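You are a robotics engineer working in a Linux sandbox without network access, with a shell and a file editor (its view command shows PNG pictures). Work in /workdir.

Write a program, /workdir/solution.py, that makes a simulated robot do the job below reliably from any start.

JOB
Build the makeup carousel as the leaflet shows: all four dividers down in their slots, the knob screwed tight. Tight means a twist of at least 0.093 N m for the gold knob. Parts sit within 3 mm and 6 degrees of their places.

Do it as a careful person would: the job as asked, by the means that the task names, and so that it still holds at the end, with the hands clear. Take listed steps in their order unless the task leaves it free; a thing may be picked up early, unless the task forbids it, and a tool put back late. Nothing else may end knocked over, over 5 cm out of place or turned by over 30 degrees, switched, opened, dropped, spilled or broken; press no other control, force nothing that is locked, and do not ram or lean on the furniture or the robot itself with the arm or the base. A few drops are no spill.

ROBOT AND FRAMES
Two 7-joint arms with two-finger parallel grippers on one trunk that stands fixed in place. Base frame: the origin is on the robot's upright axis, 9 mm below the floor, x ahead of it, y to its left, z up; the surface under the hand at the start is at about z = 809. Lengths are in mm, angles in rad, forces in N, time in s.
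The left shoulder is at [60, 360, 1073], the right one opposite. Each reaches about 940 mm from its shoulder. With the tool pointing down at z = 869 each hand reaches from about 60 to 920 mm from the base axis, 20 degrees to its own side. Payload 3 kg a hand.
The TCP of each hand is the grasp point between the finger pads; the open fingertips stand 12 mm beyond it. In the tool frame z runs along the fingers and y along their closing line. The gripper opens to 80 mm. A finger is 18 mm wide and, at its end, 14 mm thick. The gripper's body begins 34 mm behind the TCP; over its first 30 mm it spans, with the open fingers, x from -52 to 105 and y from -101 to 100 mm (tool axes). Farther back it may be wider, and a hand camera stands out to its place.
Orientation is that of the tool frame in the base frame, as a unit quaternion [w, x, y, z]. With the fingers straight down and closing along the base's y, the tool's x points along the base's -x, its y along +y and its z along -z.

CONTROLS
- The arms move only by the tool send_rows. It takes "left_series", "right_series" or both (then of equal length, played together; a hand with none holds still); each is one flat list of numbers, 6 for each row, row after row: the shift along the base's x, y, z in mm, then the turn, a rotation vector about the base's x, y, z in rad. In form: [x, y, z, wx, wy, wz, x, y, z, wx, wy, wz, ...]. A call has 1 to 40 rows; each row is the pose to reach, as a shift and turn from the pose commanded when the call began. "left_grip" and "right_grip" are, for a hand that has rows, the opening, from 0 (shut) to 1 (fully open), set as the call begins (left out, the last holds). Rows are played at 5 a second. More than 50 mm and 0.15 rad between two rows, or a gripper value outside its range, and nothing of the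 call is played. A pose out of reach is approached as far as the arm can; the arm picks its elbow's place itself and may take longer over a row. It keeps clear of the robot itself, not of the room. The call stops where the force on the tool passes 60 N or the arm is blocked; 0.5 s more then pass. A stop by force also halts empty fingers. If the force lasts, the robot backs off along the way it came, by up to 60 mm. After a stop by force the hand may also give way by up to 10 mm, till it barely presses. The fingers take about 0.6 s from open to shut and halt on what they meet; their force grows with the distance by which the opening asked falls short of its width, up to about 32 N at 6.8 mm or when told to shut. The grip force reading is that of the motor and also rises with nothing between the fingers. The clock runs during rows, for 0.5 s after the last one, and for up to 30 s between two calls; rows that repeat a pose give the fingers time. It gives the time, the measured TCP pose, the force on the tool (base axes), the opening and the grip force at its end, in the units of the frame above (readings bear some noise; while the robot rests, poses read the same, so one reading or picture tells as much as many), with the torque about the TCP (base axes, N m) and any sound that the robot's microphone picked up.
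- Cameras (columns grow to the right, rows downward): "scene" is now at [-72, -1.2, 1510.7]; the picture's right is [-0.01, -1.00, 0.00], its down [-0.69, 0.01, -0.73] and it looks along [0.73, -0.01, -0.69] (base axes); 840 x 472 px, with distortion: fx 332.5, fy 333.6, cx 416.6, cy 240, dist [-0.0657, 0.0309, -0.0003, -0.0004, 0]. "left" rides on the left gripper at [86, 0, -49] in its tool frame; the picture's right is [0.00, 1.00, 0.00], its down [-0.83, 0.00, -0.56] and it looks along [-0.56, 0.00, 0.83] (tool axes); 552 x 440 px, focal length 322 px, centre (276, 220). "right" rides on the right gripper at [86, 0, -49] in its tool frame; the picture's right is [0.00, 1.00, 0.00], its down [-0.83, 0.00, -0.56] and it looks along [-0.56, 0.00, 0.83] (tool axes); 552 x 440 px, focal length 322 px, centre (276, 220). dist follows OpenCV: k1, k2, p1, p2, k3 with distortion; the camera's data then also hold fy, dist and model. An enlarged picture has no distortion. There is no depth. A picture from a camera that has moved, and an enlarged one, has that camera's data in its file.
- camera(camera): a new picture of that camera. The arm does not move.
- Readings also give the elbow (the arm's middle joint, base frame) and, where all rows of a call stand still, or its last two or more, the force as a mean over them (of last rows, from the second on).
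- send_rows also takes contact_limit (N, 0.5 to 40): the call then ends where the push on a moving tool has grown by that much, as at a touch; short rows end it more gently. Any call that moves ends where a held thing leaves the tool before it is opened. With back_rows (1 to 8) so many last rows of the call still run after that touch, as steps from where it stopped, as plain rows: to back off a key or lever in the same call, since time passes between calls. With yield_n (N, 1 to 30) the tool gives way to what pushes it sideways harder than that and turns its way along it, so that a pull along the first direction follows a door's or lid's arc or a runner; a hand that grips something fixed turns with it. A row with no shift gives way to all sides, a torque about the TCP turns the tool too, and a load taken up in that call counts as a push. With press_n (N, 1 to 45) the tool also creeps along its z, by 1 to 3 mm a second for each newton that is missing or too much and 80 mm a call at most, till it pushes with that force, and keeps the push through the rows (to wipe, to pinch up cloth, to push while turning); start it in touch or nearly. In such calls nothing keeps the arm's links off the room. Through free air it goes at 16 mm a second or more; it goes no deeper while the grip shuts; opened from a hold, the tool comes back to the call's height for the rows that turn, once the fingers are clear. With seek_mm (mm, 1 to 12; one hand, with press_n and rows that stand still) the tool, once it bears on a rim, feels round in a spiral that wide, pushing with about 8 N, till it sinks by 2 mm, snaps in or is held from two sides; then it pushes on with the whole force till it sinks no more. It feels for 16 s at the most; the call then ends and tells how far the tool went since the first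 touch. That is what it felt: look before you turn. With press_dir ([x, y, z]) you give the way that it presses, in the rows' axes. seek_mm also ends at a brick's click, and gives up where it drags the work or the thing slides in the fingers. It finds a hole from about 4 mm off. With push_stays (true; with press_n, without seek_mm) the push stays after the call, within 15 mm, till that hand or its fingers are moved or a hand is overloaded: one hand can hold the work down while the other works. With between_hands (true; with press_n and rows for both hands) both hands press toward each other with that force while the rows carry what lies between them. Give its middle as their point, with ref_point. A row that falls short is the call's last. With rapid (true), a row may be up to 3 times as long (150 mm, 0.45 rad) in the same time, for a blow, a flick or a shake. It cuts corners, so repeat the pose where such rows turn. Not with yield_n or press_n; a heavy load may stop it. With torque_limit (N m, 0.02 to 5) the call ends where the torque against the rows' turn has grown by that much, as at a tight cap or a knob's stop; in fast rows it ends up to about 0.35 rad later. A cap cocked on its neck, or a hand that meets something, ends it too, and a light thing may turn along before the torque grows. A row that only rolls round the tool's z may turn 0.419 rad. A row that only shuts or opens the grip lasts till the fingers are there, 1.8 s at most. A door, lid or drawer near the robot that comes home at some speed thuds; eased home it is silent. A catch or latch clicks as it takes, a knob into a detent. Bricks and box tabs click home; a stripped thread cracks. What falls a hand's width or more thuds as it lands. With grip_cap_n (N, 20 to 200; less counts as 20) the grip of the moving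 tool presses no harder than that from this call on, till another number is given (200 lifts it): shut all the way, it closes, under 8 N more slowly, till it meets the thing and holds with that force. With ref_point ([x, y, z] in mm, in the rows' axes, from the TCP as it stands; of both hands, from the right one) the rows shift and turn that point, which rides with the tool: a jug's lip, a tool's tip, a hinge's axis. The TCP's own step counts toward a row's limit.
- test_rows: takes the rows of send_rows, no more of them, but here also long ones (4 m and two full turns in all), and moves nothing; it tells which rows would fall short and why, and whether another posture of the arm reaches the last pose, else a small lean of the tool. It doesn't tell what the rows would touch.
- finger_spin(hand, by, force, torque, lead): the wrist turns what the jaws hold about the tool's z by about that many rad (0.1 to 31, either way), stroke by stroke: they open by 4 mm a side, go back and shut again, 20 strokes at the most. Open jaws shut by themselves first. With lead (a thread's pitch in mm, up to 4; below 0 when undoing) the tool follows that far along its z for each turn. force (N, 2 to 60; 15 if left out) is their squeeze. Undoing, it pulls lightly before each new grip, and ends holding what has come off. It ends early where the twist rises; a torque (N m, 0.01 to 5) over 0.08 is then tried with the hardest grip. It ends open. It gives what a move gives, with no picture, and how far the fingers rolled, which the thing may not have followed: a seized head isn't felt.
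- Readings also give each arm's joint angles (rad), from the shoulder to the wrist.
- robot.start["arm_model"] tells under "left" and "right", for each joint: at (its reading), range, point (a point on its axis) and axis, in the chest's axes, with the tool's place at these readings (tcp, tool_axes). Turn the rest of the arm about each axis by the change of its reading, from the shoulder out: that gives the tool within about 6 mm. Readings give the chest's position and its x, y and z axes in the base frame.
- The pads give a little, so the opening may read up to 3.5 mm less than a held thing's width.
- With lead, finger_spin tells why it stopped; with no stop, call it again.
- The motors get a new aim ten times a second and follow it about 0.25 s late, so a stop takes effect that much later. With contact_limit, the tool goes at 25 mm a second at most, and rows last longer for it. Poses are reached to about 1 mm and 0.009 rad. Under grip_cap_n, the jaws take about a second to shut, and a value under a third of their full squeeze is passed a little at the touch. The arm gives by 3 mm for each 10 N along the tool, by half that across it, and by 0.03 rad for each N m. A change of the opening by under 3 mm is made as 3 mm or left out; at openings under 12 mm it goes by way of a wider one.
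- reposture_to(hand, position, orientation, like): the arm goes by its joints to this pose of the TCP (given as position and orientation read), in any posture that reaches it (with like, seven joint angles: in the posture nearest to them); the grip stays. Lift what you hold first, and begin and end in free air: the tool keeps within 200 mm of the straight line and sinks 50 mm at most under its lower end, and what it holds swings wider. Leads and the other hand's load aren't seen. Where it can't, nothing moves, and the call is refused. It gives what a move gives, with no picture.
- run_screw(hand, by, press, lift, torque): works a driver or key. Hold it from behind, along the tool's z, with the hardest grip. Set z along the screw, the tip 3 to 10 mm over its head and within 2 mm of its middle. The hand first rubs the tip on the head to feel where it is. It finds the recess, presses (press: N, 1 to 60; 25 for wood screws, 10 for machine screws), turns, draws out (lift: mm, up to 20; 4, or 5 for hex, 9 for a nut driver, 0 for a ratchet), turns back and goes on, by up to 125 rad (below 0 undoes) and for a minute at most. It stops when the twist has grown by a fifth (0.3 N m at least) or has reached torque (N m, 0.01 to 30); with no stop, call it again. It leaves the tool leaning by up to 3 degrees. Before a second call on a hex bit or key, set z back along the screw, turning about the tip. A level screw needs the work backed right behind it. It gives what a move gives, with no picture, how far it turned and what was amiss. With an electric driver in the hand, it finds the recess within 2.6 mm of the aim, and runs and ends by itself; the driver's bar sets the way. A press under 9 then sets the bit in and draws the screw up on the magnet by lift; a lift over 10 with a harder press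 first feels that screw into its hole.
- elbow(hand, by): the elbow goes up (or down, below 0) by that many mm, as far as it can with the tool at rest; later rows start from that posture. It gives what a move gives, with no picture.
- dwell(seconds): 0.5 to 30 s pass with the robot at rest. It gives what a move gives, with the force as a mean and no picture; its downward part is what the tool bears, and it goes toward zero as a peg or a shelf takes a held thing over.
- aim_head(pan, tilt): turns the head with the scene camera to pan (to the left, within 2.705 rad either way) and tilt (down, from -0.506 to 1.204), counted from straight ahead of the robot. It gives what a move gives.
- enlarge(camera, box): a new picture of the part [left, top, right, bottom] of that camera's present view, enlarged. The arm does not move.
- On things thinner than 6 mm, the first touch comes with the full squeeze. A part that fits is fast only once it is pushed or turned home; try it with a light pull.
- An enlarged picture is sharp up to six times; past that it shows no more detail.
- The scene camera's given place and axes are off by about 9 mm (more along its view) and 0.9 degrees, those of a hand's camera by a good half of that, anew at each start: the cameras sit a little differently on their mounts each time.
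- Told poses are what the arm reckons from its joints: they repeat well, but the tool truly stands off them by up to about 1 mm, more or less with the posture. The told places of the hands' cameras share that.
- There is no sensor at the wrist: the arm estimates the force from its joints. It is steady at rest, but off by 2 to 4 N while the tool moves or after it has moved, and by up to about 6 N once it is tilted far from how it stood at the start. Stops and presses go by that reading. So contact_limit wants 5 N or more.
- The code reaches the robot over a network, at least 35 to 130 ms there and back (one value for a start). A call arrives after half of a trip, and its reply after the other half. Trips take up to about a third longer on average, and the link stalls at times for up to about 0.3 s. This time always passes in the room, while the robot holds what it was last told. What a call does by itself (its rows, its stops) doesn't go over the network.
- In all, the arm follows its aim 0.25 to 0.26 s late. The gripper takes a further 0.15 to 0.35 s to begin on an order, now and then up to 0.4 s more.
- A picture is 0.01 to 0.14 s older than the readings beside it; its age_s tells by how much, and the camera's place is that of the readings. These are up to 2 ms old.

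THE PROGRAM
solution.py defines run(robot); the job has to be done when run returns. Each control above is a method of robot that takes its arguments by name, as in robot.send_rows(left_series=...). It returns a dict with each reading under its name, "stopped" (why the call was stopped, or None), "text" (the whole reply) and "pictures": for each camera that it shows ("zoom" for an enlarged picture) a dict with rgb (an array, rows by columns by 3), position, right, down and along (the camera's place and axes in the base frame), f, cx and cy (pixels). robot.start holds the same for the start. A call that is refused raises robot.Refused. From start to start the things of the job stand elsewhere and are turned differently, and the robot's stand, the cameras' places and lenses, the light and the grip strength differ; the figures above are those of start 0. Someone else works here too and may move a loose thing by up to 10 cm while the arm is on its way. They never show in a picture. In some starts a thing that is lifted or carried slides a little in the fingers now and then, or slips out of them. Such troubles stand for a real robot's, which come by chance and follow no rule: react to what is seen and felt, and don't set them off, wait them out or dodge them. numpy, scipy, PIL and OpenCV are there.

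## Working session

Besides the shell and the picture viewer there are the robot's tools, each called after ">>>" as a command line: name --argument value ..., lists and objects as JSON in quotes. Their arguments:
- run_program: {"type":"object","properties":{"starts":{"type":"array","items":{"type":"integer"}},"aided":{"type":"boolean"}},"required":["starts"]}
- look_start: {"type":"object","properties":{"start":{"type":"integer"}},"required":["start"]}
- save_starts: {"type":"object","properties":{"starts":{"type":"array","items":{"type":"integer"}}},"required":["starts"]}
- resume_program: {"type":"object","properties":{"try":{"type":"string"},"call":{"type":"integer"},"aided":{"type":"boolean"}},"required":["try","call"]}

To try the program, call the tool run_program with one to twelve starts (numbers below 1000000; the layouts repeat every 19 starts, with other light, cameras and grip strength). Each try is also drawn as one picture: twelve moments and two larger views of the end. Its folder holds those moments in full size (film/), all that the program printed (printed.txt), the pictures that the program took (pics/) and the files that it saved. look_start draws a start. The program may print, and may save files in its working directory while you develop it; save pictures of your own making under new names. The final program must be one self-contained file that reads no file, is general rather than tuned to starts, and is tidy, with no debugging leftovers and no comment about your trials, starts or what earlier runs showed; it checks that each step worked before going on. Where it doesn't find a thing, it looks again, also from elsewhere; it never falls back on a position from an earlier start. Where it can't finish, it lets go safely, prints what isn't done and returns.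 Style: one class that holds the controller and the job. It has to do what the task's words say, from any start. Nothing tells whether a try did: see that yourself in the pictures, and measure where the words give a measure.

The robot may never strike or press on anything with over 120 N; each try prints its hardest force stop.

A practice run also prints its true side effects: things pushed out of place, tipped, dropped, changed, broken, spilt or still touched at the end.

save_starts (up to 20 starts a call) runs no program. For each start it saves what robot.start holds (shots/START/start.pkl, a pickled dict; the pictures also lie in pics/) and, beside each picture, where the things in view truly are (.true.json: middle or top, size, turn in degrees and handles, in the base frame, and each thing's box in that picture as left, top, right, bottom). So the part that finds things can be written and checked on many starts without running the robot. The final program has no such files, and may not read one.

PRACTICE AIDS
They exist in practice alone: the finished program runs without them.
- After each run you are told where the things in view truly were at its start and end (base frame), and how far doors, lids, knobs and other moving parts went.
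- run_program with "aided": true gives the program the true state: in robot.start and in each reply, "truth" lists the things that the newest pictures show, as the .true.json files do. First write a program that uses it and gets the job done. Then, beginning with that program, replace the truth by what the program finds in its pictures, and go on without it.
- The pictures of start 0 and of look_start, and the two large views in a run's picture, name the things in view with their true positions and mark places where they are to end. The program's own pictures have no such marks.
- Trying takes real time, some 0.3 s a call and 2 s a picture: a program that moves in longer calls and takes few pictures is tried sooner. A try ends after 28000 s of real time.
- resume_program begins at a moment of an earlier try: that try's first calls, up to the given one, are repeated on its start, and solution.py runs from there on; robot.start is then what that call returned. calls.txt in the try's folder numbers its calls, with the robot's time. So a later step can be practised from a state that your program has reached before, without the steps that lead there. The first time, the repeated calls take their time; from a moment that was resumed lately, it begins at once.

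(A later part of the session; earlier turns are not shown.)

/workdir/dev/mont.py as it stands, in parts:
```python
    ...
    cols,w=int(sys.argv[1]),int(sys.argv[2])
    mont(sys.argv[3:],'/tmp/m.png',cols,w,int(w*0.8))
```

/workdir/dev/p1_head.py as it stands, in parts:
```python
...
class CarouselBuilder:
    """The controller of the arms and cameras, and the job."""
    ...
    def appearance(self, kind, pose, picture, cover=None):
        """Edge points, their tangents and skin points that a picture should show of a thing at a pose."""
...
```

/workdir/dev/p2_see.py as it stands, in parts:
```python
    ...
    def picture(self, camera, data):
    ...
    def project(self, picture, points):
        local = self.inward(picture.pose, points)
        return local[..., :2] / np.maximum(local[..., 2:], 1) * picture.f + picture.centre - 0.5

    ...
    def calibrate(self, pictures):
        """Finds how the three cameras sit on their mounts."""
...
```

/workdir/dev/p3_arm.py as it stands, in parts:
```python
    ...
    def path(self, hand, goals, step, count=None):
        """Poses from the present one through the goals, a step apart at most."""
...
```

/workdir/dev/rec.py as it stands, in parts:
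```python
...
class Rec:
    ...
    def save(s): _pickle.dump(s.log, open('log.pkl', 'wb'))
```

```bash
cd /workdir && cat dev/p3_arm.py dev/rec.py && tail -80 solution.py
```

```text
    # ---------------------------------------------------------------- arms

    def call(self, control, **arguments):
        reply = getattr(self.robot, control)(**arguments)
        self.state.update(reply)
        return reply["stopped"]

    def pose(self, hand):
        w, x, y, z = self.state[hand + "_orientation"]
        return self.shift(*self.state[hand + "_position"]) @ self.turn(*Rotation.from_quat([x, y, z, w]).as_rotvec())

    def opening(self, hand):
        return self.state[hand + "_opening"]

    @staticmethod
    def shoulder(hand):
        return np.multiply(SHOULDER, (1, SIDE[hand], 1))

    def bearing(self, hand, point):
        x, y, _ = point - self.shoulder(hand)
        return np.arctan2(y, x)

    def unfold(self, hand, pose):
        """A tool pose as place, swing and yaw; the yaw is the one that the wrist's range holds."""
        upright = pose @ self.turn(y=PI)
        slack = self.bearing(hand, pose[:3, 3]) - SIDE[hand] * PI / 4
        swing = self.rotvec(self.swing(upright[:3, 2]))
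        return np.r_[pose[:3, 3], swing[:2], slack + self.wrap(self.yaw(upright) - slack)]

    def fold(self, values):
        return self.shift(*values[:3]) @ self.turn(*values[3:5]) @ self.tool(values[5])

    def path(self, hand, goals, step, count=None):
        """Poses from the present one through the goals, a step apart at most."""
        knots = np.array([self.unfold(hand, pose) for pose in [self.pose(hand), *goals]])
        legs = np.diff(knots, axis=0)
        turning = np.linalg.norm(legs[:, 3:5], axis=1) + abs(legs[:, 5])
        marks = np.r_[0, np.cumsum(np.maximum(np.linalg.norm(legs[:, :3], axis=1) / step,
                                              turning / min(0.13, step / 100)) + 1e-6)]
        times = np.linspace(0, marks[-1], (count or int(np.ceil(marks[-1]))) + 1)[1:]
        return [self.fold([np.interp(time, marks, column) for column in knots.T]) for time in times]

    def rows(self, hand, poses):
        now = self.pose(hand)
        return [float(value) for pose in poses
                for value in (*(pose - now)[:3, 3], *self.rotvec(pose[:3, :3] @ now[:3, :3].T))]

    def follow(self, goals, step=35.0, **options):
        """Moves the hands through their lists of goals; tells why it stopped early, if it did."""
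        count = max(len(self.path(hand, poses, step)) for hand, poses in goals.items())
        paths = {hand: self.path(hand, poses, step, count) + poses[-1:] for hand, poses in goals.items()}
        for chunk in np.array_split(np.arange(count + 1), 1 + count // 23):
            series = {hand + "_series": self.rows(hand, [path[i] for i in chunk]) for hand, path in paths.items()}
            stopped = self.call("send_rows", **series, **options)
            if stopped:
                return stopped
        return None



import pickle as _pickle
class Rec:
    """dev only: records replies (without pixels) for offline replay"""
    def __init__(s, robot):
        s.r = robot; s.start = robot.start; s.Refused = robot.Refused; s.log = [('start', {}, s.strip(robot.start))]; s.truth = {}; s.n = 0; s.npic = 0
        s.last_truth = robot.start.get('truth')
    def strip(s, r):
        r = dict(r); r['pictures'] = {k: {a: b for a, b in v.items() if a != 'rgb'} for k, v in r.get('pictures', {}).items()}; return r
    def __getattr__(s, name):
        def f(**kw):
            r = getattr(s.r, name)(**kw); s.n += 1; s.npic += len(r.get('pictures', {}))
            s.log.append((name, kw, s.strip(r))); s.last_truth = r.get('truth', s.last_truth)
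            odd = [l[:150] for l in r['text'].split('\n') if l.startswith(('heard', 'left hand', 'right hand'))]
            if odd and name != 'test_rows': print('   !!', s.n, odd)
            return r
        return f
    def save(s): _pickle.dump(s.log, open('log.pkl', 'wb'))

    @staticmethod
    def shoulder(hand):
        return np.multiply(SHOULDER, (1, SIDE[hand], 1))

    def bearing(self, hand, point):
        x, y, _ = point - self.shoulder(hand)
        return np.arctan2(y, x)

    def unfold(self, hand, pose):
        """A tool pose as place, swing and yaw; the yaw is the one that the wrist's range holds."""
        upright = pose @ self.turn(y=PI)
        slack = self.bearing(hand, pose[:3, 3]) - SIDE[hand] * PI / 4
        swing = self.rotvec(self.swing(upright[:3, 2]))
        return np.r_[pose[:3, 3], swing[:2], slack + self.wrap(self.yaw(upright) - slack)]

    def fold(self, values):
        return self.shift(*values[:3]) @ self.turn(*values[3:5]) @ self.tool(values[5])

    def path(self, hand, goals, step, count=None):
        """Poses from the present one through the goals, a step apart at most."""
        knots = np.array([self.unfold(hand, pose) for pose in [self.pose(hand), *goals]])
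        legs = np.diff(knots, axis=0)
        turning = np.linalg.norm(legs[:, 3:5], axis=1) + abs(legs[:, 5])
        marks = np.r_[0, np.cumsum(np.maximum(np.linalg.norm(legs[:, :3], axis=1) / step,
                                              turning / min(0.13, step / 100)) + 1e-6)]
        times = np.linspace(0, marks[-1], (count or int(np.ceil(marks[-1]))) + 1)[1:]
        return [self.fold([np.interp(time, marks, column) for column in knots.T]) for time in times]

    def rows(self, hand, poses):
        now = self.pose(hand)
        return [float(value) for pose in poses
                for value in (*(pose - now)[:3, 3], *self.rotvec(pose[:3, :3] @ now[:3, :3].T))]

    def follow(self, goals, step=35.0, **options):
        """Moves the hands through their lists of goals; tells why it stopped early, if it did."""
        count = max(len(self.path(hand, poses, step)) for hand, poses in goals.items())
        paths = {hand: self.path(hand, poses, step, count) + poses[-1:] for hand, poses in goals.items()}
        for chunk in np.array_split(np.arange(count + 1), 1 + count // 23):
            series = {hand + "_series": self.rows(hand, [path[i] for i in chunk]) for hand, path in paths.items()}
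            stopped = self.call("send_rows", **series, **options)
            if stopped:
                return stopped
        return None



import pickle as _pickle
class Rec:
    """dev only: records replies (without pixels) for offline replay"""
    def __init__(s, robot):
        s.r = robot; s.start = robot.start; s.Refused = robot.Refused; s.log = [('start', {}, s.strip(robot.start))]; s.truth = {}; s.n = 0; s.npic = 0
        s.last_truth = robot.start.get('truth')
    def strip(s, r):
        r = dict(r); r['pictures'] = {k: {a: b for a, b in v.items() if a != 'rgb'} for k, v in r.get('pictures', {}).items()}; return r
    def __getattr__(s, name):
        def f(**kw):
            r = getattr(s.r, name)(**kw); s.n += 1; s.npic += len(r.get('pictures', {}))
            s.log.append((name, kw, s.strip(r))); s.last_truth = r.get('truth', s.last_truth)
            odd = [l[:150] for l in r['text'].split('\n') if l.startswith(('heard', 'left hand', 'right hand'))]
            if odd and name != 'test_rows': print('   !!', s.n, odd)
            return r
        return f
    def save(s): _pickle.dump(s.log, open('log.pkl', 'wb'))
def run(robot):
    r = Rec(robot); b = CarouselBuilder(r)
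    try:
        import time
        ps = b.calibration_pictures(); t=time.time(); b.calibrate(ps); t=time.time()-t
        print(round(t,1), [np.r_[e[:3,3],1000*b.rotvec(e)].round(1).tolist() for e in b.camera_error.values()])
        g = b.gaze_point(); b.look('scene', g, 330)
        T = {t['name']: np.array(t['centre']) for t in r.start['truth']}
        f = T['carousel foot']*[1,1,0]+[0,0,T['steel bearing'][2]]
        for y in (300,0,-300): b.look('scene', f+[-10,y*1.1,10], 135)
        for h,n,dz,rad,yaw,lean in (('left','large carousel tray',130,90,-0.6,0.2),('left','pink divider',110,70,-1.57,0.3),('left','pink divider',130,90,-0.6,0.2),('right','pink lipstick plate',110,65,0.2,0),('right','gold knob',90,35,0.2,0),('right','steel bearing',110,40,0.4,0)):
            p = b.shift(*(T[n]+[0,0,dz]))@b.tool(yaw,lean); up=lambda q: b.shift(z=1060-q[2,3])@q
            if n[0]=='s' or n[0]=='g':
                if np.linalg.norm((T[n]-f)[:2])<150: p=b.shift(z=1010-p[2,3])@p
            b.follow({h:[up(b.pose(h)),up(p),p]}); b.look(h,T[n],rad)
    finally: r.save()
```

View /workdir/start0/pics/000_scene.png

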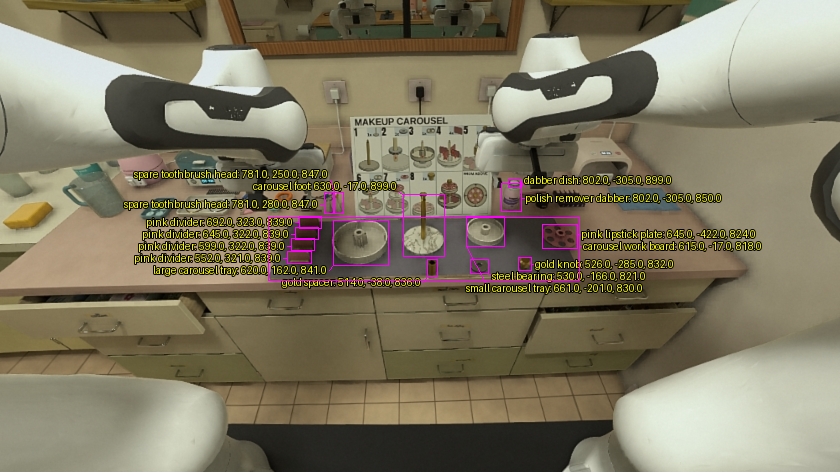

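```bash
cd /workdir && ls runs/012_start0 runs/012_start0/pics && cat runs/012_start0/calls.txt | cut -c1-120 && cat shots/0/pics/*scene.true.json | python3 -c "
import json,sys
for t in json.load(sys.stdin): print(t)" | cut -c1-260; cat runs/008_start0/solution.py
```

```text
runs/012_start0:
calls.txt
film
film.png
log.pkl
pics
printed.txt
solution.py

runs/012_start0/pics:
000_left.json
000_left.png
000_right.json
000_right.png
000_scene.json
000_scene.png
002_left.json
002_left.png
003_right.json
003_right.png
005_left.json
005_left.png
006_right.json
006_right.png
009_left.json
009_left.png
010_right.json
010_right.png
012_left.json
012_left.png
013_right.json
013_right.png
014_zoom.json
014_zoom.png
015_zoom.json
015_zoom.png
016_zoom.json
016_zoom.png
017_zoom.json
017_zoom.png
018_zoom.json
018_zoom.png
020_zoom.json
020_zoom.png
022_zoom.json
022_zoom.png
025_zoom.json
025_zoom.png
027_zoom.json
027_zoom.png
030_zoom.json
030_zoom.png
032_zoom.json
032_zoom.png
035_zoom.json
035_zoom.png
1 1.8 s send_rows
2 2.0 s camera
3 2.1 s camera
4 4.0 s send_rows
5 4.1 s camera
6 4.2 s camera
7 6.1 s send_rows
8 6.2 s camera
9 6.3 s camera
10 8.6 s send_rows
11 8.7 s camera
12 8.9 s camera
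13 9.0 s enlarge
14 9.2 s enlarge
15 10.9 s enlarge
16 11.1 s enlarge
17 11.2 s enlarge
18 11.6 s enlarge
19 14.9 s send_rows
20 15.0 s enlarge
21 19.0 s send_rows
22 19.2 s enlarge
23 23.2 s send_rows
24 23.3 s enlarge
25 26.9 s send_rows
26 27.0 s enlarge
27 30.5 s send_rows
28 30.6 s enlarge
29 33.9 s send_rows
30 34.0 s enlarge
time_s
things
import numpy as np, pickle
from scipy.spatial.transform import Rotation as Rot
DOWN = np.diag([-1.,1.,-1.])
def tool(yaw=0., tilt=0.):
    # tilt>0: camera side goes down
    return Rot.from_euler('z', yaw).as_matrix() @ Rot.from_euler('y', -tilt).as_matrix() @ DOWN
class B:
    def __init__(s, robot):
        s.r = robot; s.st = dict(robot.start); s.truth = robot.start.get('truth')
    def upd(s, r):
        s.st.update(r); return r
    def pose(s, h):
        q = s.st[h+'_orientation']
        return np.array(s.st[h+'_position'], float), Rot.from_quat([*q[1:], q[0]]).as_matrix()
    def move(s, h, p=None, R=None, grip=None, step=40., rstep=0.13, hold=0, **kw):
        p0, R0 = s.pose(h)
        d = np.zeros(3) if p is None else np.asarray(p, float) - p0
        w = np.zeros(3) if R is None else Rot.from_matrix(R @ R0.T).as_rotvec()
        n = int(min(40-hold, max(1, np.ceil(np.linalg.norm(d)/step), np.ceil(np.linalg.norm(w)/rstep))))
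        rows = [np.r_[d, w]*min(1,(i+1)/n) for i in range(n+hold)]
        a = {h+'_series': [float(x) for x in np.ravel(rows)]}
        if grip is not None: a[h+'_grip'] = grip/80.
        return s.upd(s.r.send_rows(**a, **kw))
    def show(s, h, tag=''):
        t = s.st
        print(tag, 't', t['clock'], t[h+'_position'], 'F', t[h+'_force'], 'M', t[h+'_moment'], 'o', t[h+'_opening'], t[h+'_grip_force'], t['stopped'], [l for l in t['text'].split('\n') if not l.startswith(('left_','right_','chest','head','clock','stopped')) and 'joints allow' not in l])
    def T(s, name, i=0):
        return [t for t in s.truth if name in t['name']][i]
    def snap(s, h, tag, at=None, half=None):
        if at is None:
            r = s.r.camera(camera=h); pic = r['pictures'][h]
        else:
            p,R = s.pose(h)
            c = CAMR.T @ (R.T @ (np.asarray(at)-p) - CAMP)
            u,v,k = 276+322.3*c[0]/c[2], 220+322.3*c[1]/c[2], min(220,max(37,322.3*half/c[2]))
            u=np.clip(u,k*1.25,552-k*1.25); v=np.clip(v,k,440-k)
            r = s.r.enlarge(camera=h, box=[int(u-k*1.25),int(v-k),int(u+k*1.25),int(v+k)]); pic = r['pictures']['zoom']
        if 'truth' in r: s.seen = r['truth']
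        pic = dict(pic); pic['tag']=tag; pic['hand']=h
        if h!='scene': pic['pose']=s.pose(h); pic['open']=s.st[h+'_opening']
        s.pics = getattr(s,'pics',[])+[pic]
        return pic
    def view(s, h, at, dist, yaw, tilt, off=0., **kw):
        R = tool(yaw, tilt)
        d = CAMR @ np.array([0,np.sin(off),np.cos(off)])
        s.move(h, np.asarray(at) - R @ (CAMP + dist*d), R, hold=1, **kw)
CAMP = np.array([86.,0,-49.3])
CAMR = np.array([[0,1,0],[-0.8274,0,-0.5616],[-0.5616,0,0.8274]]).T
Z=816.4; S=1.012; F=np.array([630,-17.5]); TIP=Z+163.6*S
def true(b,n):
    b.snap('scene','x'); return [t for t in b.seen if n in t['name']]
def ring(b,h,n,xy,gz,w,seat,yaw=0,tilt=0,pt=(0,0,0),depth=31):
    R=tool(yaw,tilt); o=-R@np.array(pt,float)
    b.move(h,[*xy,1060],tool(yaw/2)); 
    for k in range(3):
        b.move(h,o+[*xy,1060],R,grip=w+20)
        b.move(h,o+[*xy,Z+gz+20],R,hold=1); b.move(h,o+[*xy,Z+gz],R,step=4,contact_limit=8); b.show(h,n+' at')
        b.move(h,grip=0); b.show(h,'grip')
        b.move(h,o+[*xy,TIP+gz+25],step=20); b.show(h,'up')
        if b.st[h+'_opening']>1: break
        xy=true(b,n)[0]['centre'][:2]
    b.move(h,o+[*F,TIP+gz+25]); b.move(h,o+[*F,TIP+gz+5],R); b.snap(h,'x')
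    b.move(h,o+[*F,max(TIP-depth,Z+seat*S+gz-1)],step=4,contact_limit=8); b.show(h,'down'); print('depth',TIP-(b.pose(h)[0]-o)[2]); b.snap(h,'x')
    b.r.enlarge(camera='scene', box=[370,175,480,255])
    b.move(h,grip=w+12); b.show(h,'open')
    b.move(h,o+[*F,1060]); b.move(h,[*xy,1060],tool(yaw/2))
def run(robot):
    b = B(robot)
    for x in (700,720,740,760,780):
        print(x,robot.test_rows(right_series=[x-542.3,69+224,1005-1080.6,0,0,0]))
    ring(b,'right','bearing',(530.8,-165.7),5.5,46,12.6,3.0,-0.65,(-3,0,9),100); b.move('right',[500,-350,1100])
    ring(b,'left','large',(620,161.5),45,27,21.4,-3.0-0.7,-0.65,(-3,0,9),88)
    h='left'
    for i in range(4):
        b.move(h,[520,300,1060],tool(-np.pi/2+0.017,0.3),grip=24)
        t=true(b,'large')[0]; print(t); G=np.array(t['centre'][:2]); G=np.clip(F,G-.3,G+.3)
        a=np.radians((t['yaw']+90)%90-90+0.0)
        c=np.array(b.T('divider',i)['centre'])+[0,15,0]; gz=42
        b.move(h,[*c[:2],Z+gz+30]); b.move(h,[*c[:2],Z+gz],step=8); b.move(h,grip=0)
        b.move(h,[*c[:2],Z+gz+20],step=8); b.move(h,[*c[:2],Z+gz+100],step=20); b.show(h,'up')
        at=lambda a,z:np.r_[G-(43.3*S+15)*np.array([np.cos(a),np.sin(a)]),z]
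        b.move(h,at(a,Z+gz+100),tool(a,0.3)); b.move(h,at(a,Z+gz+74),tool(a,0.3)); b.snap(h,'x'); b.r.enlarge(camera='scene', box=[360,185,470,265])
        b.move(h,at(a,Z+gz+20),tool(a,0.3),step=3,contact_limit=8); b.show(h,'down'); b.snap(h,'x')
        z=Z+gz+27
        b.move(h,at(a,z))
        if i<3:
            p0=b.pose(h)[0]; rows=[np.r_[at(a+d,z)-p0,0,0,d] for d in np.linspace(0,np.pi/4-a,25)[1:]]
            b.upd(robot.send_rows(left_series=[float(x) for x in np.ravel(rows)])); b.show(h,'turned')
        b.move(h,grip=20); b.move(h,b.pose(h)[0]+[0,0,130])
    b.move(h,[500,350,1100],tool())
    print([(t['centre'],t['yaw'],t['tilt']) for t in true(b,'divider')]); G=np.array(true(b,'foot')[0]['centre'][:2]); F[:]=np.clip(F,G-.3,G+.3)
    ring(b,'right','spacer',(515.1,-37.85),30,23,68.9,3.0,-0.65,(0,0,5),85)
    ring(b,'right','small',(661.8,-201.3),27,27,107.5)
    ring(b,'right','lipstick',(645.1,-422.3),18,27,134.6)
    h='right'; xy=(526.3,-285); gz=25
    b.move(h,[*xy,1060],tool(),grip=50); b.move(h,[*xy,Z+gz+20]); b.move(h,[*xy,Z+gz],step=8); b.move(h,grip=0); b.show(h,'grip')
    b.move(h,[*xy,TIP+gz+25]);b.move(h,[*F,TIP+gz+25]); b.move(h,[*F,TIP+gz+4],tool()); b.snap(h,'x')
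    b.move(h,[*F,TIP+gz-12],step=2,contact_limit=6); b.show(h,'down'); b.snap(h,'x')
```

>>> run_program --starts '[1,5,6,7,8,10,12,14,16,17]' --aided true

```text
start 1: the program ran to its end; ended at 33 s after 30 calls; force stops 0; side effects: none; picture: runs/013_start1/film.png
truly, at the start (base frame, mm): carousel foot middle [726.0, 11.0, 894.0], turned -87.0 degrees; steel bearing middle [650.0, -140.0, 817.0], turned 120.0 degrees; large carousel tray middle [710.0, 187.0, 837.0], turned -75.0 degrees; gold spacer middle [614.0, -206.0, 832.0], turned -118.0 degrees; small carousel tray middle [765.0, -169.0, 826.0], turned -87.0 degrees; pink lipstick plate middle [763.0, -340.0, 821.0], turned -92.0 degrees; pink divider middle [637.0, 340.0, 835.0], turned -87.0 degrees; pink divider middle [682.0, 343.0, 835.0], turned -87.0 degrees; pink divider middle [728.0, 345.0, 835.0], turned -87.0 degrees; pink divider middle [774.0, 348.0, 835.0], turned -87.0 degrees; gold knob middle [643.0, -273.0, 828.0], turned -163.0 degrees; carousel work board middle [712.0, 10.0, 815.0], turned -87.0 degrees; dabber dish middle [904.0, -265.0, 895.0], slid to -0.0 (shut 0.0, open 4.0); carousel leaflet middle [930.0, 22.0, 935.0], turned -87.0 degrees; polish remover dabber middle [904.0, -265.0, 847.0], turned -87.0 degrees
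truly, at the end (base frame, mm): carousel foot middle [726.0, 11.0, 894.0], turned -87.0 degrees; steel bearing middle [650.0, -140.0, 817.0], turned 120.0 degrees; large carousel tray middle [710.0, 187.0, 837.0], turned -75.0 degrees; gold spacer middle [614.0, -206.0, 832.0], turned -118.0 degrees; small carousel tray middle [765.0, -169.0, 826.0], turned -87.0 degrees; pink lipstick plate middle [763.0, -340.0, 821.0], turned -92.0 degrees; pink divider middle [637.0, 340.0, 835.0], turned -87.0 degrees; pink divider middle [682.0, 343.0, 835.0], turned -87.0 degrees; pink divider middle [728.0, 345.0, 835.0], turned -87.0 degrees; pink divider middle [774.0, 348.0, 835.0], turned -87.0 degrees; gold knob middle [643.0, -273.0, 828.0], turned -163.0 degrees; spare toothbrush head middle [861.0, 319.0, 843.0], turned -87.0 degrees; spare toothbrush head middle [863.0, 289.0, 843.0], turned -87.0 degrees; tweezers middle [867.0, 395.0, 808.0], turned -7.0 degrees; carousel work board middle [712.0, 10.0, 815.0], turned -87.0 degrees; eyelash curler middle [933.0, 383.0, 808.0], turned 11.0 degrees
truly, parts that move: dabber dish slides from 0 (shut) to 4 (open) mm: -0 at the start, -0 to -0 on the way, -0 at the end
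3.6 [[-0.5, 0.7, -3.5, 0.2, -0.8, 8.2], [-2.5, 1.9, -7.7, 2.4, -3.8, 3.9], [-3.3, -0.2, -16.1, 10.6, -1.2, 0.3]]

start 5: the program ran to its end; ended at 34 s after 30 calls; force stops 0; side effects: none; picture: runs/013_start5/film.png
truly, at the start (base frame, mm): carousel foot middle [690.0, 50.0, 900.0], turned -84.0 degrees; steel bearing middle [792.0, -262.0, 821.0], turned 94.0 degrees; large carousel tray middle [618.0, 217.0, 841.0], turned 111.0 degrees; gold spacer middle [699.0, -292.0, 837.0], turned -168.0 degrees; small carousel tray middle [738.0, -131.0, 831.0], turned -84.0 degrees; pink lipstick plate middle [756.0, -382.0, 823.0], turned -84.0 degrees; pink divider middle [583.0, 381.0, 839.0], turned -84.0 degrees; pink divider middle [629.0, 386.0, 839.0], turned -84.0 degrees; pink divider middle [676.0, 391.0, 839.0], turned -84.0 degrees; pink divider middle [722.0, 395.0, 839.0], turned -84.0 degrees; gold knob middle [610.0, -342.0, 833.0], turned 33.0 degrees; carousel work board middle [676.0, 48.0, 819.0], turned -84.0 degrees; dabber dish middle [880.0, -217.0, 899.0], slid to -0.0 (shut 0.0, open 4.0); spare toothbrush head middle [813.0, 334.0, 847.0], turned -84.0 degrees; spare toothbrush head middle [810.0, 364.0, 847.0], turned -84.0 degrees; polish remover dabber middle [880.0, -217.0, 851.0], turned -84.0 degrees
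truly, at the end (base frame, mm): carousel foot middle [690.0, 50.0, 900.0], turned -84.0 degrees; steel bearing middle [792.0, -262.0, 821.0], turned 94.0 degrees; large carousel tray middle [618.0, 217.0, 841.0], turned 111.0 degrees; gold spacer middle [699.0, -292.0, 837.0], turned -168.0 degrees; small carousel tray middle [738.0, -131.0, 831.0], turned -84.0 degrees; pink lipstick plate middle [756.0, -382.0, 823.0], turned -84.0 degrees; pink divider middle [583.0, 381.0, 839.0], turned -84.0 degrees; pink divider middle [629.0, 386.0, 839.0], turned -84.0 degrees; pink divider middle [676.0, 391.0, 839.0], turned -84.0 degrees; pink divider middle [722.0, 395.0, 839.0], turned -84.0 degrees; gold knob middle [610.0, -342.0, 833.0], turned 33.0 degrees; dabber dish middle [880.0, -217.0, 899.0], slid to -0.0 (shut 0.0, open 4.0); polish remover dabber middle [880.0, -217.0, 851.0], turned -84.0 degrees; gel pot lid middle [891.0, -327.0, 836.0], turned -84.0 degrees; spare toothbrush head middle [810.0, 364.0, 847.0], turned -84.0 degrees; gel polish pot middle [891.0, -327.0, 820.0], turned -84.0 degrees
truly, parts that move: dabber dish slides from 0 (shut) to 4 (open) mm: -0 at the start, -0 to -0 on the way, -0 at the end
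3.4 [[-1.6, 3.0, 2.4, -4.2, -4.1, 0.3], [0.7, -0.1, 0.9, -2.0, -12.1, -8.6], [-2.6, -12.3, 2.9, -4.9, 1.3, 2.5]]

start 6: the program ran to its end; ended at 33 s after 30 calls; force stops 0; side effects: none; picture: runs/013_start6/film.png
truly, at the start (base frame, mm): carousel foot middle [566.0, -74.0, 883.0], turned -94.0 degrees; steel bearing middle [457.0, -89.0, 805.0], turned 2.0 degrees; large carousel tray middle [581.0, 94.0, 825.0], turned 165.0 degrees; gold spacer middle [551.0, -363.0, 820.0], turned -30.0 degrees; small carousel tray middle [582.0, -258.0, 814.0], turned -94.0 degrees; pink lipstick plate middle [566.0, -510.0, 806.0], turned -60.0 degrees; pink divider middle [519.0, 265.0, 823.0], turned -94.0 degrees; pink divider middle [565.0, 262.0, 823.0], turned -94.0 degrees; pink divider middle [611.0, 259.0, 823.0], turned -94.0 degrees; pink divider middle [657.0, 255.0, 823.0], turned -94.0 degrees; gold knob middle [467.0, -278.0, 816.0], turned 61.0 degrees; dabber dish middle [707.0, -370.0, 883.0], slid to -0.0 (shut 0.0, open 4.0); carousel leaflet middle [771.0, -89.0, 932.0], turned -94.0 degrees; spare toothbrush head middle [740.0, 214.0, 831.0], turned -94.0 degrees; spare toothbrush head middle [737.0, 184.0, 831.0], turned -94.0 degrees; polish remover dabber middle [707.0, -370.0, 835.0], turned -94.0 degrees
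truly, at the end (base frame, mm): carousel foot middle [566.0, -74.0, 883.0], turned -94.0 degrees; steel bearing middle [457.0, -89.0, 805.0], turned 2.0 degrees; large carousel tray middle [581.0, 94.0, 825.0], turned 165.0 degrees; gold spacer middle [551.0, -363.0, 820.0], turned -30.0 degrees; small carousel tray middle [582.0, -258.0, 814.0], turned -94.0 degrees; pink lipstick plate middle [566.0, -510.0, 806.0], turned -60.0 degrees; pink divider middle [519.0, 265.0, 823.0], turned -94.0 degrees; pink divider middle [565.0, 262.0, 823.0], turned -94.0 degrees; pink divider middle [611.0, 259.0, 823.0], turned -94.0 degrees; pink divider middle [657.0, 255.0, 823.0], turned -94.0 degrees; gold knob middle [467.0, -278.0, 816.0], turned 61.0 degrees; spare toothbrush head middle [740.0, 214.0, 831.0], turned -94.0 degrees; spare toothbrush head middle [737.0, 184.0, 831.0], turned -94.0 degrees; tweezers middle [755.0, 289.0, 796.0], turned -14.0 degrees; eyelash curler middle [819.0, 268.0, 796.0], turned 4.0 degrees; pacifier middle [763.0, 398.0, 816.0], turned -94.0 degrees
truly, parts that move: dabber dish slides from 0 (shut) to 4 (open) mm: -0 at the start, -0 to -0 on the way, -0 at the end
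1.9 [[-0.9, -1.5, 0.1, 4.0, 2.8, 4.0], [-0.4, -2.4, 1.8, -6.1, 1.9, -4.8], [-5.2, -0.9, -17.0, 1.1, 14.8, 14.6]]

start 7: the program ran to its end; ended at 32 s after 30 calls; force stops 0; side effects: none; picture: runs/013_start7/film.png
truly, at the start (base frame, mm): carousel foot middle [735.0, -119.0, 885.0], turned -107.0 degrees; steel bearing middle [643.0, -263.0, 809.0], turned -157.0 degrees; large carousel tray middle [697.0, 84.0, 828.0], turned 10.0 degrees; gold spacer middle [700.0, -552.0, 816.0], turned -90.0 degrees; small carousel tray middle [742.0, -294.0, 818.0], turned -93.0 degrees; pink lipstick plate middle [698.0, -455.0, 812.0], turned -11.0 degrees; pink divider middle [670.0, 224.0, 826.0], turned -93.0 degrees; pink divider middle [716.0, 222.0, 826.0], turned -93.0 degrees; pink divider middle [761.0, 219.0, 826.0], turned -93.0 degrees; pink divider middle [807.0, 217.0, 826.0], turned -93.0 degrees; gold knob middle [611.0, -191.0, 819.0], turned -106.0 degrees; carousel work board middle [709.0, -111.0, 806.0], turned -93.0 degrees; spare toothbrush head middle [902.0, 157.0, 835.0], turned -93.0 degrees; spare toothbrush head middle [900.0, 127.0, 835.0], turned -93.0 degrees
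truly, at the end (base frame, mm): carousel foot middle [735.0, -119.0, 885.0], turned -107.0 degrees; steel bearing middle [643.0, -263.0, 809.0], turned -157.0 degrees; large carousel tray middle [697.0, 84.0, 828.0], turned 10.0 degrees; gold spacer middle [700.0, -552.0, 816.0], turned -90.0 degrees; small carousel tray middle [742.0, -294.0, 818.0], turned -93.0 degrees; pink lipstick plate middle [698.0, -455.0, 812.0], turned -11.0 degrees; pink divider middle [670.0, 224.0, 826.0], turned -93.0 degrees; pink divider middle [716.0, 222.0, 826.0], turned -93.0 degrees; pink divider middle [761.0, 219.0, 826.0], turned -93.0 degrees; pink divider middle [807.0, 217.0, 826.0], turned -93.0 degrees; gold knob middle [611.0, -191.0, 819.0], turned -106.0 degrees; spare toothbrush head middle [902.0, 157.0, 835.0], turned -93.0 degrees; spare toothbrush head middle [900.0, 127.0, 835.0], turned -93.0 degrees; tweezers middle [916.0, 232.0, 800.0], turned -13.0 degrees; carousel work board middle [709.0, -111.0, 806.0], turned -93.0 degrees; pacifier middle [922.0, 341.0, 820.0], turned -93.0 degrees
truly, parts that move: dabber dish slides from 0 (shut) to 4 (open) mm: -0 at the start, -0 to -0 on the way, -0 at the end
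1.8 [[-2.2, -4.6, -4.8, -5.4, 1.1, 3.9], [2.1, 4.2, 3.5, 2.3, -0.0, -1.1], [10.2, 1.5, -2.4, 6.8, -16.0, 5.3]]

start 8: the program ran to its end; ended at 31 s after 30 calls; force stops 0; side effects: none; picture: runs/013_start8/film.png
truly, at the start (base frame, mm): carousel foot middle [730.0, 40.0, 890.0], turned -84.0 degrees; steel bearing middle [620.0, -9.0, 811.0], turned 57.0 degrees; large carousel tray middle [692.0, 234.0, 831.0], turned -149.0 degrees; gold spacer middle [678.0, -357.0, 826.0], turned 83.0 degrees; small carousel tray middle [703.0, -162.0, 820.0], turned -170.0 degrees; pink lipstick plate middle [764.0, -305.0, 815.0], turned 14.0 degrees; pink divider middle [623.0, 371.0, 829.0], turned -84.0 degrees; pink divider middle [670.0, 376.0, 829.0], turned -84.0 degrees; pink divider middle [716.0, 381.0, 829.0], turned -84.0 degrees; pink divider middle [763.0, 385.0, 829.0], turned -84.0 degrees; gold knob middle [752.0, -61.0, 822.0], turned -85.0 degrees; dabber dish middle [921.0, -216.0, 889.0], slid to -0.0 (shut 0.0, open 4.0); polish remover dabber middle [921.0, -216.0, 840.0], turned -85.0 degrees; carousel work board middle [715.0, 38.0, 809.0], turned -84.0 degrees; gel pot lid middle [931.0, -326.0, 826.0], turned -85.0 degrees; spare toothbrush head middle [857.0, 366.0, 837.0], turned -85.0 degrees
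truly, at the end (base frame, mm): carousel foot middle [730.0, 40.0, 890.0], turned -84.0 degrees; steel bearing middle [620.0, -9.0, 811.0], turned 57.0 degrees; large carousel tray middle [692.0, 234.0, 831.0], turned -149.0 degrees; gold spacer middle [678.0, -357.0, 826.0], turned 83.0 degrees; small carousel tray middle [703.0, -162.0, 820.0], turned -170.0 degrees; pink lipstick plate middle [764.0, -305.0, 815.0], turned 14.0 degrees; pink divider middle [623.0, 371.0, 829.0], turned -84.0 degrees; pink divider middle [670.0, 376.0, 829.0], turned -84.0 degrees; pink divider middle [716.0, 381.0, 829.0], turned -84.0 degrees; pink divider middle [763.0, 385.0, 829.0], turned -84.0 degrees; gold knob middle [752.0, -61.0, 822.0], turned -85.0 degrees; spare toothbrush head middle [857.0, 366.0, 837.0], turned -85.0 degrees; spare toothbrush head middle [860.0, 336.0, 837.0], turned -85.0 degrees; tweezers middle [861.0, 442.0, 802.0], turned -5.0 degrees; eyelash curler middle [927.0, 432.0, 802.0], turned 13.0 degrees; carousel work board middle [715.0, 38.0, 809.0], turned -84.0 degrees
truly, parts that move: dabber dish slides from 0 (shut) to 4 (open) mm: -0 at the start, -0 to -0 on the way, -0 at the end
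2.2 [[-1.3, 1.8, -1.7, -8.9, -3.4, 0.2], [-3.5, 3.4, -4.5, -12.5, -2.6, -2.8], [6.3, -3.9, 4.1, 12.8, 6.7, 1.9]]

start 10: the program ran to its end; ended at 36 s after 30 calls; force stops 0; side effects: none; picture: runs/013_start10/film.png
truly, at the start (base frame, mm): carousel foot middle [597.0, -83.0, 898.0], turned -91.0 degrees; steel bearing middle [504.0, -211.0, 819.0], turned 21.0 degrees; large carousel tray middle [577.0, 124.0, 839.0], turned 175.0 degrees; gold spacer middle [472.0, -419.0, 835.0], turned 111.0 degrees; small carousel tray middle [624.0, -269.0, 829.0], turned -91.0 degrees; pink lipstick plate middle [646.0, -404.0, 823.0], turned 14.0 degrees; pink divider middle [527.0, 259.0, 837.0], turned -91.0 degrees; pink divider middle [574.0, 259.0, 837.0], turned -91.0 degrees; pink divider middle [621.0, 258.0, 837.0], turned -91.0 degrees; pink divider middle [668.0, 258.0, 837.0], turned -91.0 degrees; gold knob middle [646.0, -602.0, 823.0], turned -59.0 degrees; dabber dish middle [756.0, -369.0, 897.0], slid to -0.0 (shut 0.0, open 4.0); spare toothbrush head middle [751.0, 186.0, 845.0], turned -91.0 degrees; spare toothbrush head middle [751.0, 216.0, 845.0], turned -91.0 degrees; polish remover dabber middle [756.0, -369.0, 849.0], turned -91.0 degrees; tweezers middle [762.0, 291.0, 810.0], turned -11.0 degrees
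truly, at the end (base frame, mm): carousel foot middle [597.0, -83.0, 898.0], turned -91.0 degrees; steel bearing middle [504.0, -211.0, 819.0], turned 21.0 degrees; large carousel tray middle [577.0, 124.0, 839.0], turned 175.0 degrees; gold spacer middle [472.0, -419.0, 835.0], turned 111.0 degrees; small carousel tray middle [624.0, -269.0, 829.0], turned -91.0 degrees; pink lipstick plate middle [646.0, -404.0, 823.0], turned 14.0 degrees; pink divider middle [527.0, 259.0, 837.0], turned -91.0 degrees; pink divider middle [574.0, 259.0, 837.0], turned -91.0 degrees; pink divider middle [621.0, 258.0, 837.0], turned -91.0 degrees; pink divider middle [668.0, 258.0, 837.0], turned -91.0 degrees; gold knob middle [646.0, -602.0, 823.0], turned -59.0 degrees; spare toothbrush head middle [751.0, 216.0, 845.0], turned -91.0 degrees; spare toothbrush head middle [751.0, 186.0, 845.0], turned -91.0 degrees; tweezers middle [762.0, 291.0, 810.0], turned -11.0 degrees; carousel work board middle [582.0, -83.0, 817.0], turned -91.0 degrees; pacifier middle [763.0, 401.0, 830.0], turned -91.0 degrees
truly, parts that move: dabber dish slides from 0 (shut) to 4 (open) mm: -0 at the start, -0 to -0 on the way, -0 at the end
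2.2 [[-5.0, 1.6, 9.9, 7.0, -9.4, 0.3], [-0.9, -3.6, 6.9, -0.4, -0.6, -4.8], [-3.1, 6.7, 13.6, -7.7, -1.8, -5.0]]

start 12: the program ran to its end; ended at 33 s after 30 calls; force stops 0; side effects: none; picture: runs/013_start12/film.png
truly, at the start (base frame, mm): carousel foot middle [680.0, -211.0, 883.0], turned -97.0 degrees; steel bearing middle [578.0, -336.0, 808.0], turned 108.0 degrees; large carousel tray middle [693.0, -39.0, 827.0], turned -85.0 degrees; gold spacer middle [634.0, -481.0, 822.0], turned 149.0 degrees; small carousel tray middle [687.0, -389.0, 817.0], turned -97.0 degrees; pink lipstick plate middle [690.0, -632.0, 809.0], turned -174.0 degrees; pink divider middle [648.0, 120.0, 825.0], turned -97.0 degrees; pink divider middle [692.0, 115.0, 825.0], turned -97.0 degrees; pink divider middle [736.0, 110.0, 825.0], turned -97.0 degrees; pink divider middle [781.0, 105.0, 825.0], turned -97.0 degrees; gold knob middle [552.0, -487.0, 819.0], turned -119.0 degrees; carousel work board middle [666.0, -209.0, 806.0], turned -97.0 degrees; spare toothbrush head middle [878.0, 55.0, 834.0], turned -97.0 degrees; spare toothbrush head middle [875.0, 25.0, 834.0], turned -97.0 degrees
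truly, at the end (base frame, mm): carousel foot middle [680.0, -211.0, 883.0], turned -97.0 degrees; steel bearing middle [578.0, -336.0, 808.0], turned 108.0 degrees; large carousel tray middle [693.0, -39.0, 827.0], turned -85.0 degrees; gold spacer middle [634.0, -481.0, 822.0], turned 149.0 degrees; small carousel tray middle [687.0, -389.0, 817.0], turned -97.0 degrees; pink lipstick plate middle [690.0, -632.0, 809.0], turned -174.0 degrees; pink divider middle [648.0, 120.0, 825.0], turned -97.0 degrees; pink divider middle [692.0, 115.0, 825.0], turned -97.0 degrees; pink divider middle [736.0, 110.0, 825.0], turned -97.0 degrees; pink divider middle [781.0, 105.0, 825.0], turned -97.0 degrees; gold knob middle [552.0, -487.0, 819.0], turned -119.0 degrees; spare toothbrush head middle [878.0, 55.0, 834.0], turned -97.0 degrees; spare toothbrush head middle [875.0, 25.0, 834.0], turned -97.0 degrees; tweezers middle [894.0, 118.0, 799.0], turned -17.0 degrees; carousel work board middle [666.0, -209.0, 806.0], turned -97.0 degrees; pacifier middle [910.0, 238.0, 819.0], turned -97.0 degrees
truly, parts that move: dabber dish slides from 0 (shut) to 4 (open) mm: -0 at the start, -0 to -0 on the way, -0 at the end
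3.5 [[-2.3, -4.7, -4.9, 7.2, 4.7, -2.9], [-5.2, 2.3, 6.7, -6.4, -8.9, 2.5], [7.7, -11.4, 4.5, 1.7, -1.7, -8.2]]

start 14: the program ran to its end; ended at 33 s after 30 calls; force stops 0; side effects: none; picture: runs/013_start14/film.png
truly, at the start (base frame, mm): carousel foot middle [662.0, 33.0, 887.0], turned 96.0 degrees; steel bearing middle [651.0, -92.0, 809.0], turned -86.0 degrees; large carousel tray middle [685.0, 207.0, 829.0], turned -74.0 degrees; gold spacer middle [633.0, -173.0, 824.0], turned 80.0 degrees; small carousel tray middle [741.0, -192.0, 819.0], turned 16.0 degrees; pink lipstick plate middle [775.0, -338.0, 813.0], turned -74.0 degrees; pink divider middle [609.0, 360.0, 827.0], turned -86.0 degrees; pink divider middle [655.0, 363.0, 827.0], turned -86.0 degrees; pink divider middle [700.0, 366.0, 827.0], turned -86.0 degrees; pink divider middle [746.0, 370.0, 827.0], turned -86.0 degrees; gold knob middle [645.0, -334.0, 820.0], turned -137.0 degrees; carousel work board middle [690.0, 30.0, 807.0], turned -86.0 degrees; dabber dish middle [889.0, -260.0, 888.0], slid to -0.0 (shut 0.0, open 4.0)
truly, at the end (base frame, mm): carousel foot middle [662.0, 33.0, 887.0], turned 96.0 degrees; steel bearing middle [651.0, -92.0, 809.0], turned -86.0 degrees; large carousel tray middle [685.0, 207.0, 829.0], turned -74.0 degrees; gold spacer middle [633.0, -173.0, 824.0], turned 80.0 degrees; small carousel tray middle [741.0, -192.0, 819.0], turned 16.0 degrees; pink lipstick plate middle [775.0, -338.0, 813.0], turned -74.0 degrees; pink divider middle [609.0, 360.0, 827.0], turned -86.0 degrees; pink divider middle [655.0, 363.0, 827.0], turned -86.0 degrees; pink divider middle [700.0, 366.0, 827.0], turned -86.0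 degrees; pink divider middle [746.0, 370.0, 827.0], turned -86.0 degrees; gold knob middle [645.0, -334.0, 820.0], turned -137.0 degrees; spare toothbrush head middle [838.0, 323.0, 835.0], turned -86.0 degrees; spare toothbrush head middle [840.0, 293.0, 835.0], turned -86.0 degrees; tweezers middle [842.0, 388.0, 800.0], turned -6.0 degrees; pacifier middle [835.0, 508.0, 820.0], turned -86.0 degrees; eyelash curler middle [909.0, 388.0, 800.0], turned 12.0 degrees
truly, parts that move: dabber dish slides from 0 (shut) to 4 (open) mm: -0 at the start, -0 to -0 on the way, -0 at the end
2.4 [[1.3, -0.9, -12.7, -11.4, -2.9, -0.6], [-2.4, -3.8, 1.8, -4.3, 3.0, 0.6], [8.6, 5.0, 9.7, -13.3, 28.1, -4.2]]

start 16: the program ran to its end; ended at 33 s after 30 calls; force stops 0; side effects: none; picture: runs/013_start16/film.png
truly, at the start (base frame, mm): carousel foot middle [724.0, 69.0, 894.0], turned -87.0 degrees; steel bearing middle [724.0, -55.0, 817.0], turned 172.0 degrees; large carousel tray middle [665.0, 252.0, 837.0], turned -124.0 degrees; gold spacer middle [692.0, -280.0, 832.0], turned 82.0 degrees; small carousel tray middle [718.0, -181.0, 826.0], turned 99.0 degrees; pink lipstick plate middle [803.0, -339.0, 820.0], turned 109.0 degrees; pink divider middle [638.0, 401.0, 835.0], turned -87.0 degrees; pink divider middle [683.0, 403.0, 835.0], turned -87.0 degrees; pink divider middle [729.0, 405.0, 835.0], turned -87.0 degrees; pink divider middle [775.0, 407.0, 835.0], turned -87.0 degrees; gold knob middle [626.0, -230.0, 828.0], turned -109.0 degrees; spare toothbrush head middle [862.0, 375.0, 843.0], turned -87.0 degrees; spare toothbrush head middle [864.0, 346.0, 843.0], turned -87.0 degrees; tweezers middle [869.0, 451.0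, 808.0], turned -7.0 degrees
truly, at the end (base frame, mm): carousel foot middle [724.0, 69.0, 894.0], turned -87.0 degrees; steel bearing middle [724.0, -55.0, 817.0], turned 172.0 degrees; large carousel tray middle [665.0, 252.0, 837.0], turned -124.0 degrees; gold spacer middle [692.0, -280.0, 832.0], turned 82.0 degrees; small carousel tray middle [718.0, -181.0, 826.0], turned 99.0 degrees; pink lipstick plate middle [803.0, -339.0, 820.0], turned 109.0 degrees; pink divider middle [638.0, 401.0, 835.0], turned -87.0 degrees; pink divider middle [683.0, 403.0, 835.0], turned -87.0 degrees; pink divider middle [729.0, 405.0, 835.0], turned -87.0 degrees; pink divider middle [775.0, 407.0, 835.0], turned -87.0 degrees; gold knob middle [626.0, -230.0, 828.0], turned -109.0 degrees; spare toothbrush head middle [862.0, 375.0, 843.0], turned -87.0 degrees; spare toothbrush head middle [864.0, 346.0, 843.0], turned -87.0 degrees; tweezers middle [869.0, 451.0, 808.0], turned -7.0 degrees; eyelash curler middle [935.0, 439.0, 808.0], turned 11.0 degrees; pacifier middle [864.0, 561.0, 828.0], turned -87.0 degrees
truly, parts that move: dabber dish slides from 0 (shut) to 4 (open) mm: -0 at the start, -0 to -0 on the way, -0 at the end
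1.4 [[3.5, -0.7, -21.0, -2.3, 1.7, 11.0], [-1.0, -5.6, 5.1, -10.5, 7.5, 8.4], [0.8, -4.1, 3.1, 2.0, 13.1, 0.4]]

start 17: the program ran to its end; ended at 34 s after 30 calls; force stops 0; side effects: none; picture: runs/013_start17/film.png
truly, at the start (base frame, mm): carousel foot middle [605.0, -130.0, 884.0], turned 72.0 degrees; steel bearing middle [533.0, -274.0, 806.0], turned -75.0 degrees; large carousel tray middle [579.0, 55.0, 826.0], turned -18.0 degrees; gold spacer middle [501.0, -336.0, 821.0], turned -93.0 degrees; small carousel tray middle [641.0, -307.0, 815.0], turned -93.0 degrees; pink lipstick plate middle [604.0, -538.0, 809.0], turned 29.0 degrees; pink divider middle [564.0, 214.0, 824.0], turned -93.0 degrees; pink divider middle [610.0, 212.0, 824.0], turned -93.0 degrees; pink divider middle [656.0, 210.0, 824.0], turned -93.0 degrees; pink divider middle [702.0, 208.0, 824.0], turned -93.0 degrees; gold knob middle [542.0, -396.0, 817.0], turned 177.0 degrees; spare toothbrush head middle [785.0, 138.0, 832.0], turned -93.0 degrees; spare toothbrush head middle [786.0, 168.0, 832.0], turned -93.0 degrees; carousel work board middle [606.0, -123.0, 804.0], turned -93.0 degrees; dabber dish middle [769.0, -416.0, 884.0], slid to -0.0 (shut 0.0, open 4.0); tweezers middle [800.0, 243.0, 797.0], turned -13.0 degrees
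truly, at the end (base frame, mm): carousel foot middle [605.0, -130.0, 884.0], turned 72.0 degrees; steel bearing middle [533.0, -274.0, 806.0], turned -75.0 degrees; large carousel tray middle [579.0, 55.0, 826.0], turned -18.0 degrees; gold spacer middle [501.0, -336.0, 821.0], turned -93.0 degrees; small carousel tray middle [641.0, -307.0, 815.0], turned -93.0 degrees; pink lipstick plate middle [604.0, -538.0, 809.0], turned 29.0 degrees; pink divider middle [564.0, 214.0, 824.0], turned -93.0 degrees; pink divider middle [610.0, 212.0, 824.0], turned -93.0 degrees; pink divider middle [656.0, 210.0, 824.0], turned -93.0 degrees; pink divider middle [702.0, 208.0, 824.0], turned -93.0 degrees; gold knob middle [542.0, -396.0, 817.0], turned 177.0 degrees; spare toothbrush head middle [786.0, 168.0, 832.0], turned -93.0 degrees; spare toothbrush head middle [785.0, 138.0, 832.0], turned -93.0 degrees; tweezers middle [800.0, 243.0, 797.0], turned -13.0 degrees; carousel work board middle [606.0, -123.0, 804.0], turned -93.0 degrees; eyelash curler middle [864.0, 225.0, 797.0], turned 5.0 degrees
truly, parts that move: dabber dish slides from 0 (shut) to 4 (open) mm: -0 at the start, -0 to -0 on the way, -0 at the end
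3.1 [[1.4, 3.1, -0.5, -4.0, 5.2, -1.4], [0.4, 1.5, 10.9, 1.0, 1.1, -10.1], [-1.6, -8.6, 9.7, -2.3, -24.0, 3.0]]
```

```bash
cd /workdir && cat > dev/off.py <<'EOF'
"""offline helpers: load a run's log with pictures"""
import pickle, glob, os, sys, numpy as np, cv2
from types import SimpleNamespace
from PIL import Image
def module(parts=None):
    parts = parts or sorted(glob.glob('/workdir/dev/p[0-9]*_*.py'))
    src = ''.join(open(p).read() for p in parts)
    open('/tmp/sol_off.py','w').write(src)
    import importlib.util
    spec = importlib.util.spec_from_file_location('sol_off','/tmp/sol_off.py'); m = importlib.util.module_from_spec(spec); spec.loader.exec_module(m); return m
def load(run):
    d = run if os.path.isdir(run) else '/workdir/runs/'+run
    log = pickle.load(open(d+'/log.pkl','rb'))
    files = sorted(glob.glob(d+'/pics/*.png'), key=lambda f:int(os.path.basename(f).split('_')[0]))
    first = [f for f in files if os.path.basename(f).startswith('000_')]; rest = [f for f in files if f not in first]
    for k,v in log[0][2]['pictures'].items():
        f=[f for f in first if k in os.path.basename(f)]
        if f: v['rgb'] = np.array(Image.open(f[0]).convert('RGB'))
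    i=0
    for name,kw,r in log[1:]:
        for k,v in r.get('pictures',{}).items():
            v['rgb'] = np.array(Image.open(rest[i]).convert('RGB')); v['file']=rest[i]; i+=1
    return log
def pictures(m, log, b=None):
    b = b or m.CarouselBuilder(SimpleNamespace(start=log[0][2]))
    ps = [b.picture(h, log[0][2]['pictures'][h]) for h in m.SIDE]
    for name,kw,r in log[1:]:
        if name in ('camera','enlarge'):
            v = list(r['pictures'].values())[0]; p=b.picture(kw['camera'], v); p.truth=r.get('truth'); p.file=v['file']; ps.append(p)
        elif name!='test_rows': b.state.update(r)
    return b, ps
def draw(b, pic, items, k=1, img=None):
    img = cv2.resize(pic.rgb, None, fx=k, fy=k, interpolation=cv2.INTER_CUBIC) if img is None else img
    for kind,pose,*c in items:
        pts,_,sk = b.appearance(kind,pose,pic,c[1] if len(c)>1 else None)
        for u,v in (b.project(pic,pts)+.5)*k-.5:
            if abs(u)<1e4 and abs(v)<1e4: cv2.circle(img,(int(u*16),int(v*16)),14,c[0] if c else (0,255,0),-1,cv2.LINE_AA,4)
    return img
def mont(imgs, cols, w, out='/tmp/m.png'):
    ims=[cv2.resize(i,(w,int(round(i.shape[0]*w/i.shape[1]))),interpolation=cv2.INTER_AREA) for i in imgs]
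    rows=[]
    for r in range(0,len(ims),cols):
        row=ims[r:r+cols]; h=max(i.shape[0] for i in row)
        row=[np.pad(i,((0,h-i.shape[0]),(0,0),(0,0))) for i in row]+[np.zeros((h,w,3),np.uint8)]*(cols-len(row))
        rows.append(np.hstack(row))
    Image.fromarray(np.vstack(rows)).save(out)
def label(img,t):
    img=np.ascontiguousarray(img); s=img.shape[1]/700; cv2.putText(img,t,(4,int(26*s)),0,0.9*s,(255,255,0),max(1,int(2*s))); return img
EOF
cat > /tmp/t1.py <<'EOF'
import sys; sys.path.insert(0,'/workdir/dev')
from off import *
m=module(); ims=[]
for s in (16,14,10,17):
    log=load(f'013_start{s}'); b,ps=pictures(m,log); b.calibrate(ps[:12])
    for h in m.SIDE:
        p=[p for p in ps[2:] if p.camera==h][0]
        v=SimpleNamespace(**{**vars(p),'pose':b.mount[h]@b.camera_error[h]})
        ims.append(label(draw(b,v,[('fingers',np.eye(4))],2)[520:880],f'{s} {h}'))
mont(ims,2,800)
EOF
python3 /tmp/t1.py
```

```text
(no output)
```

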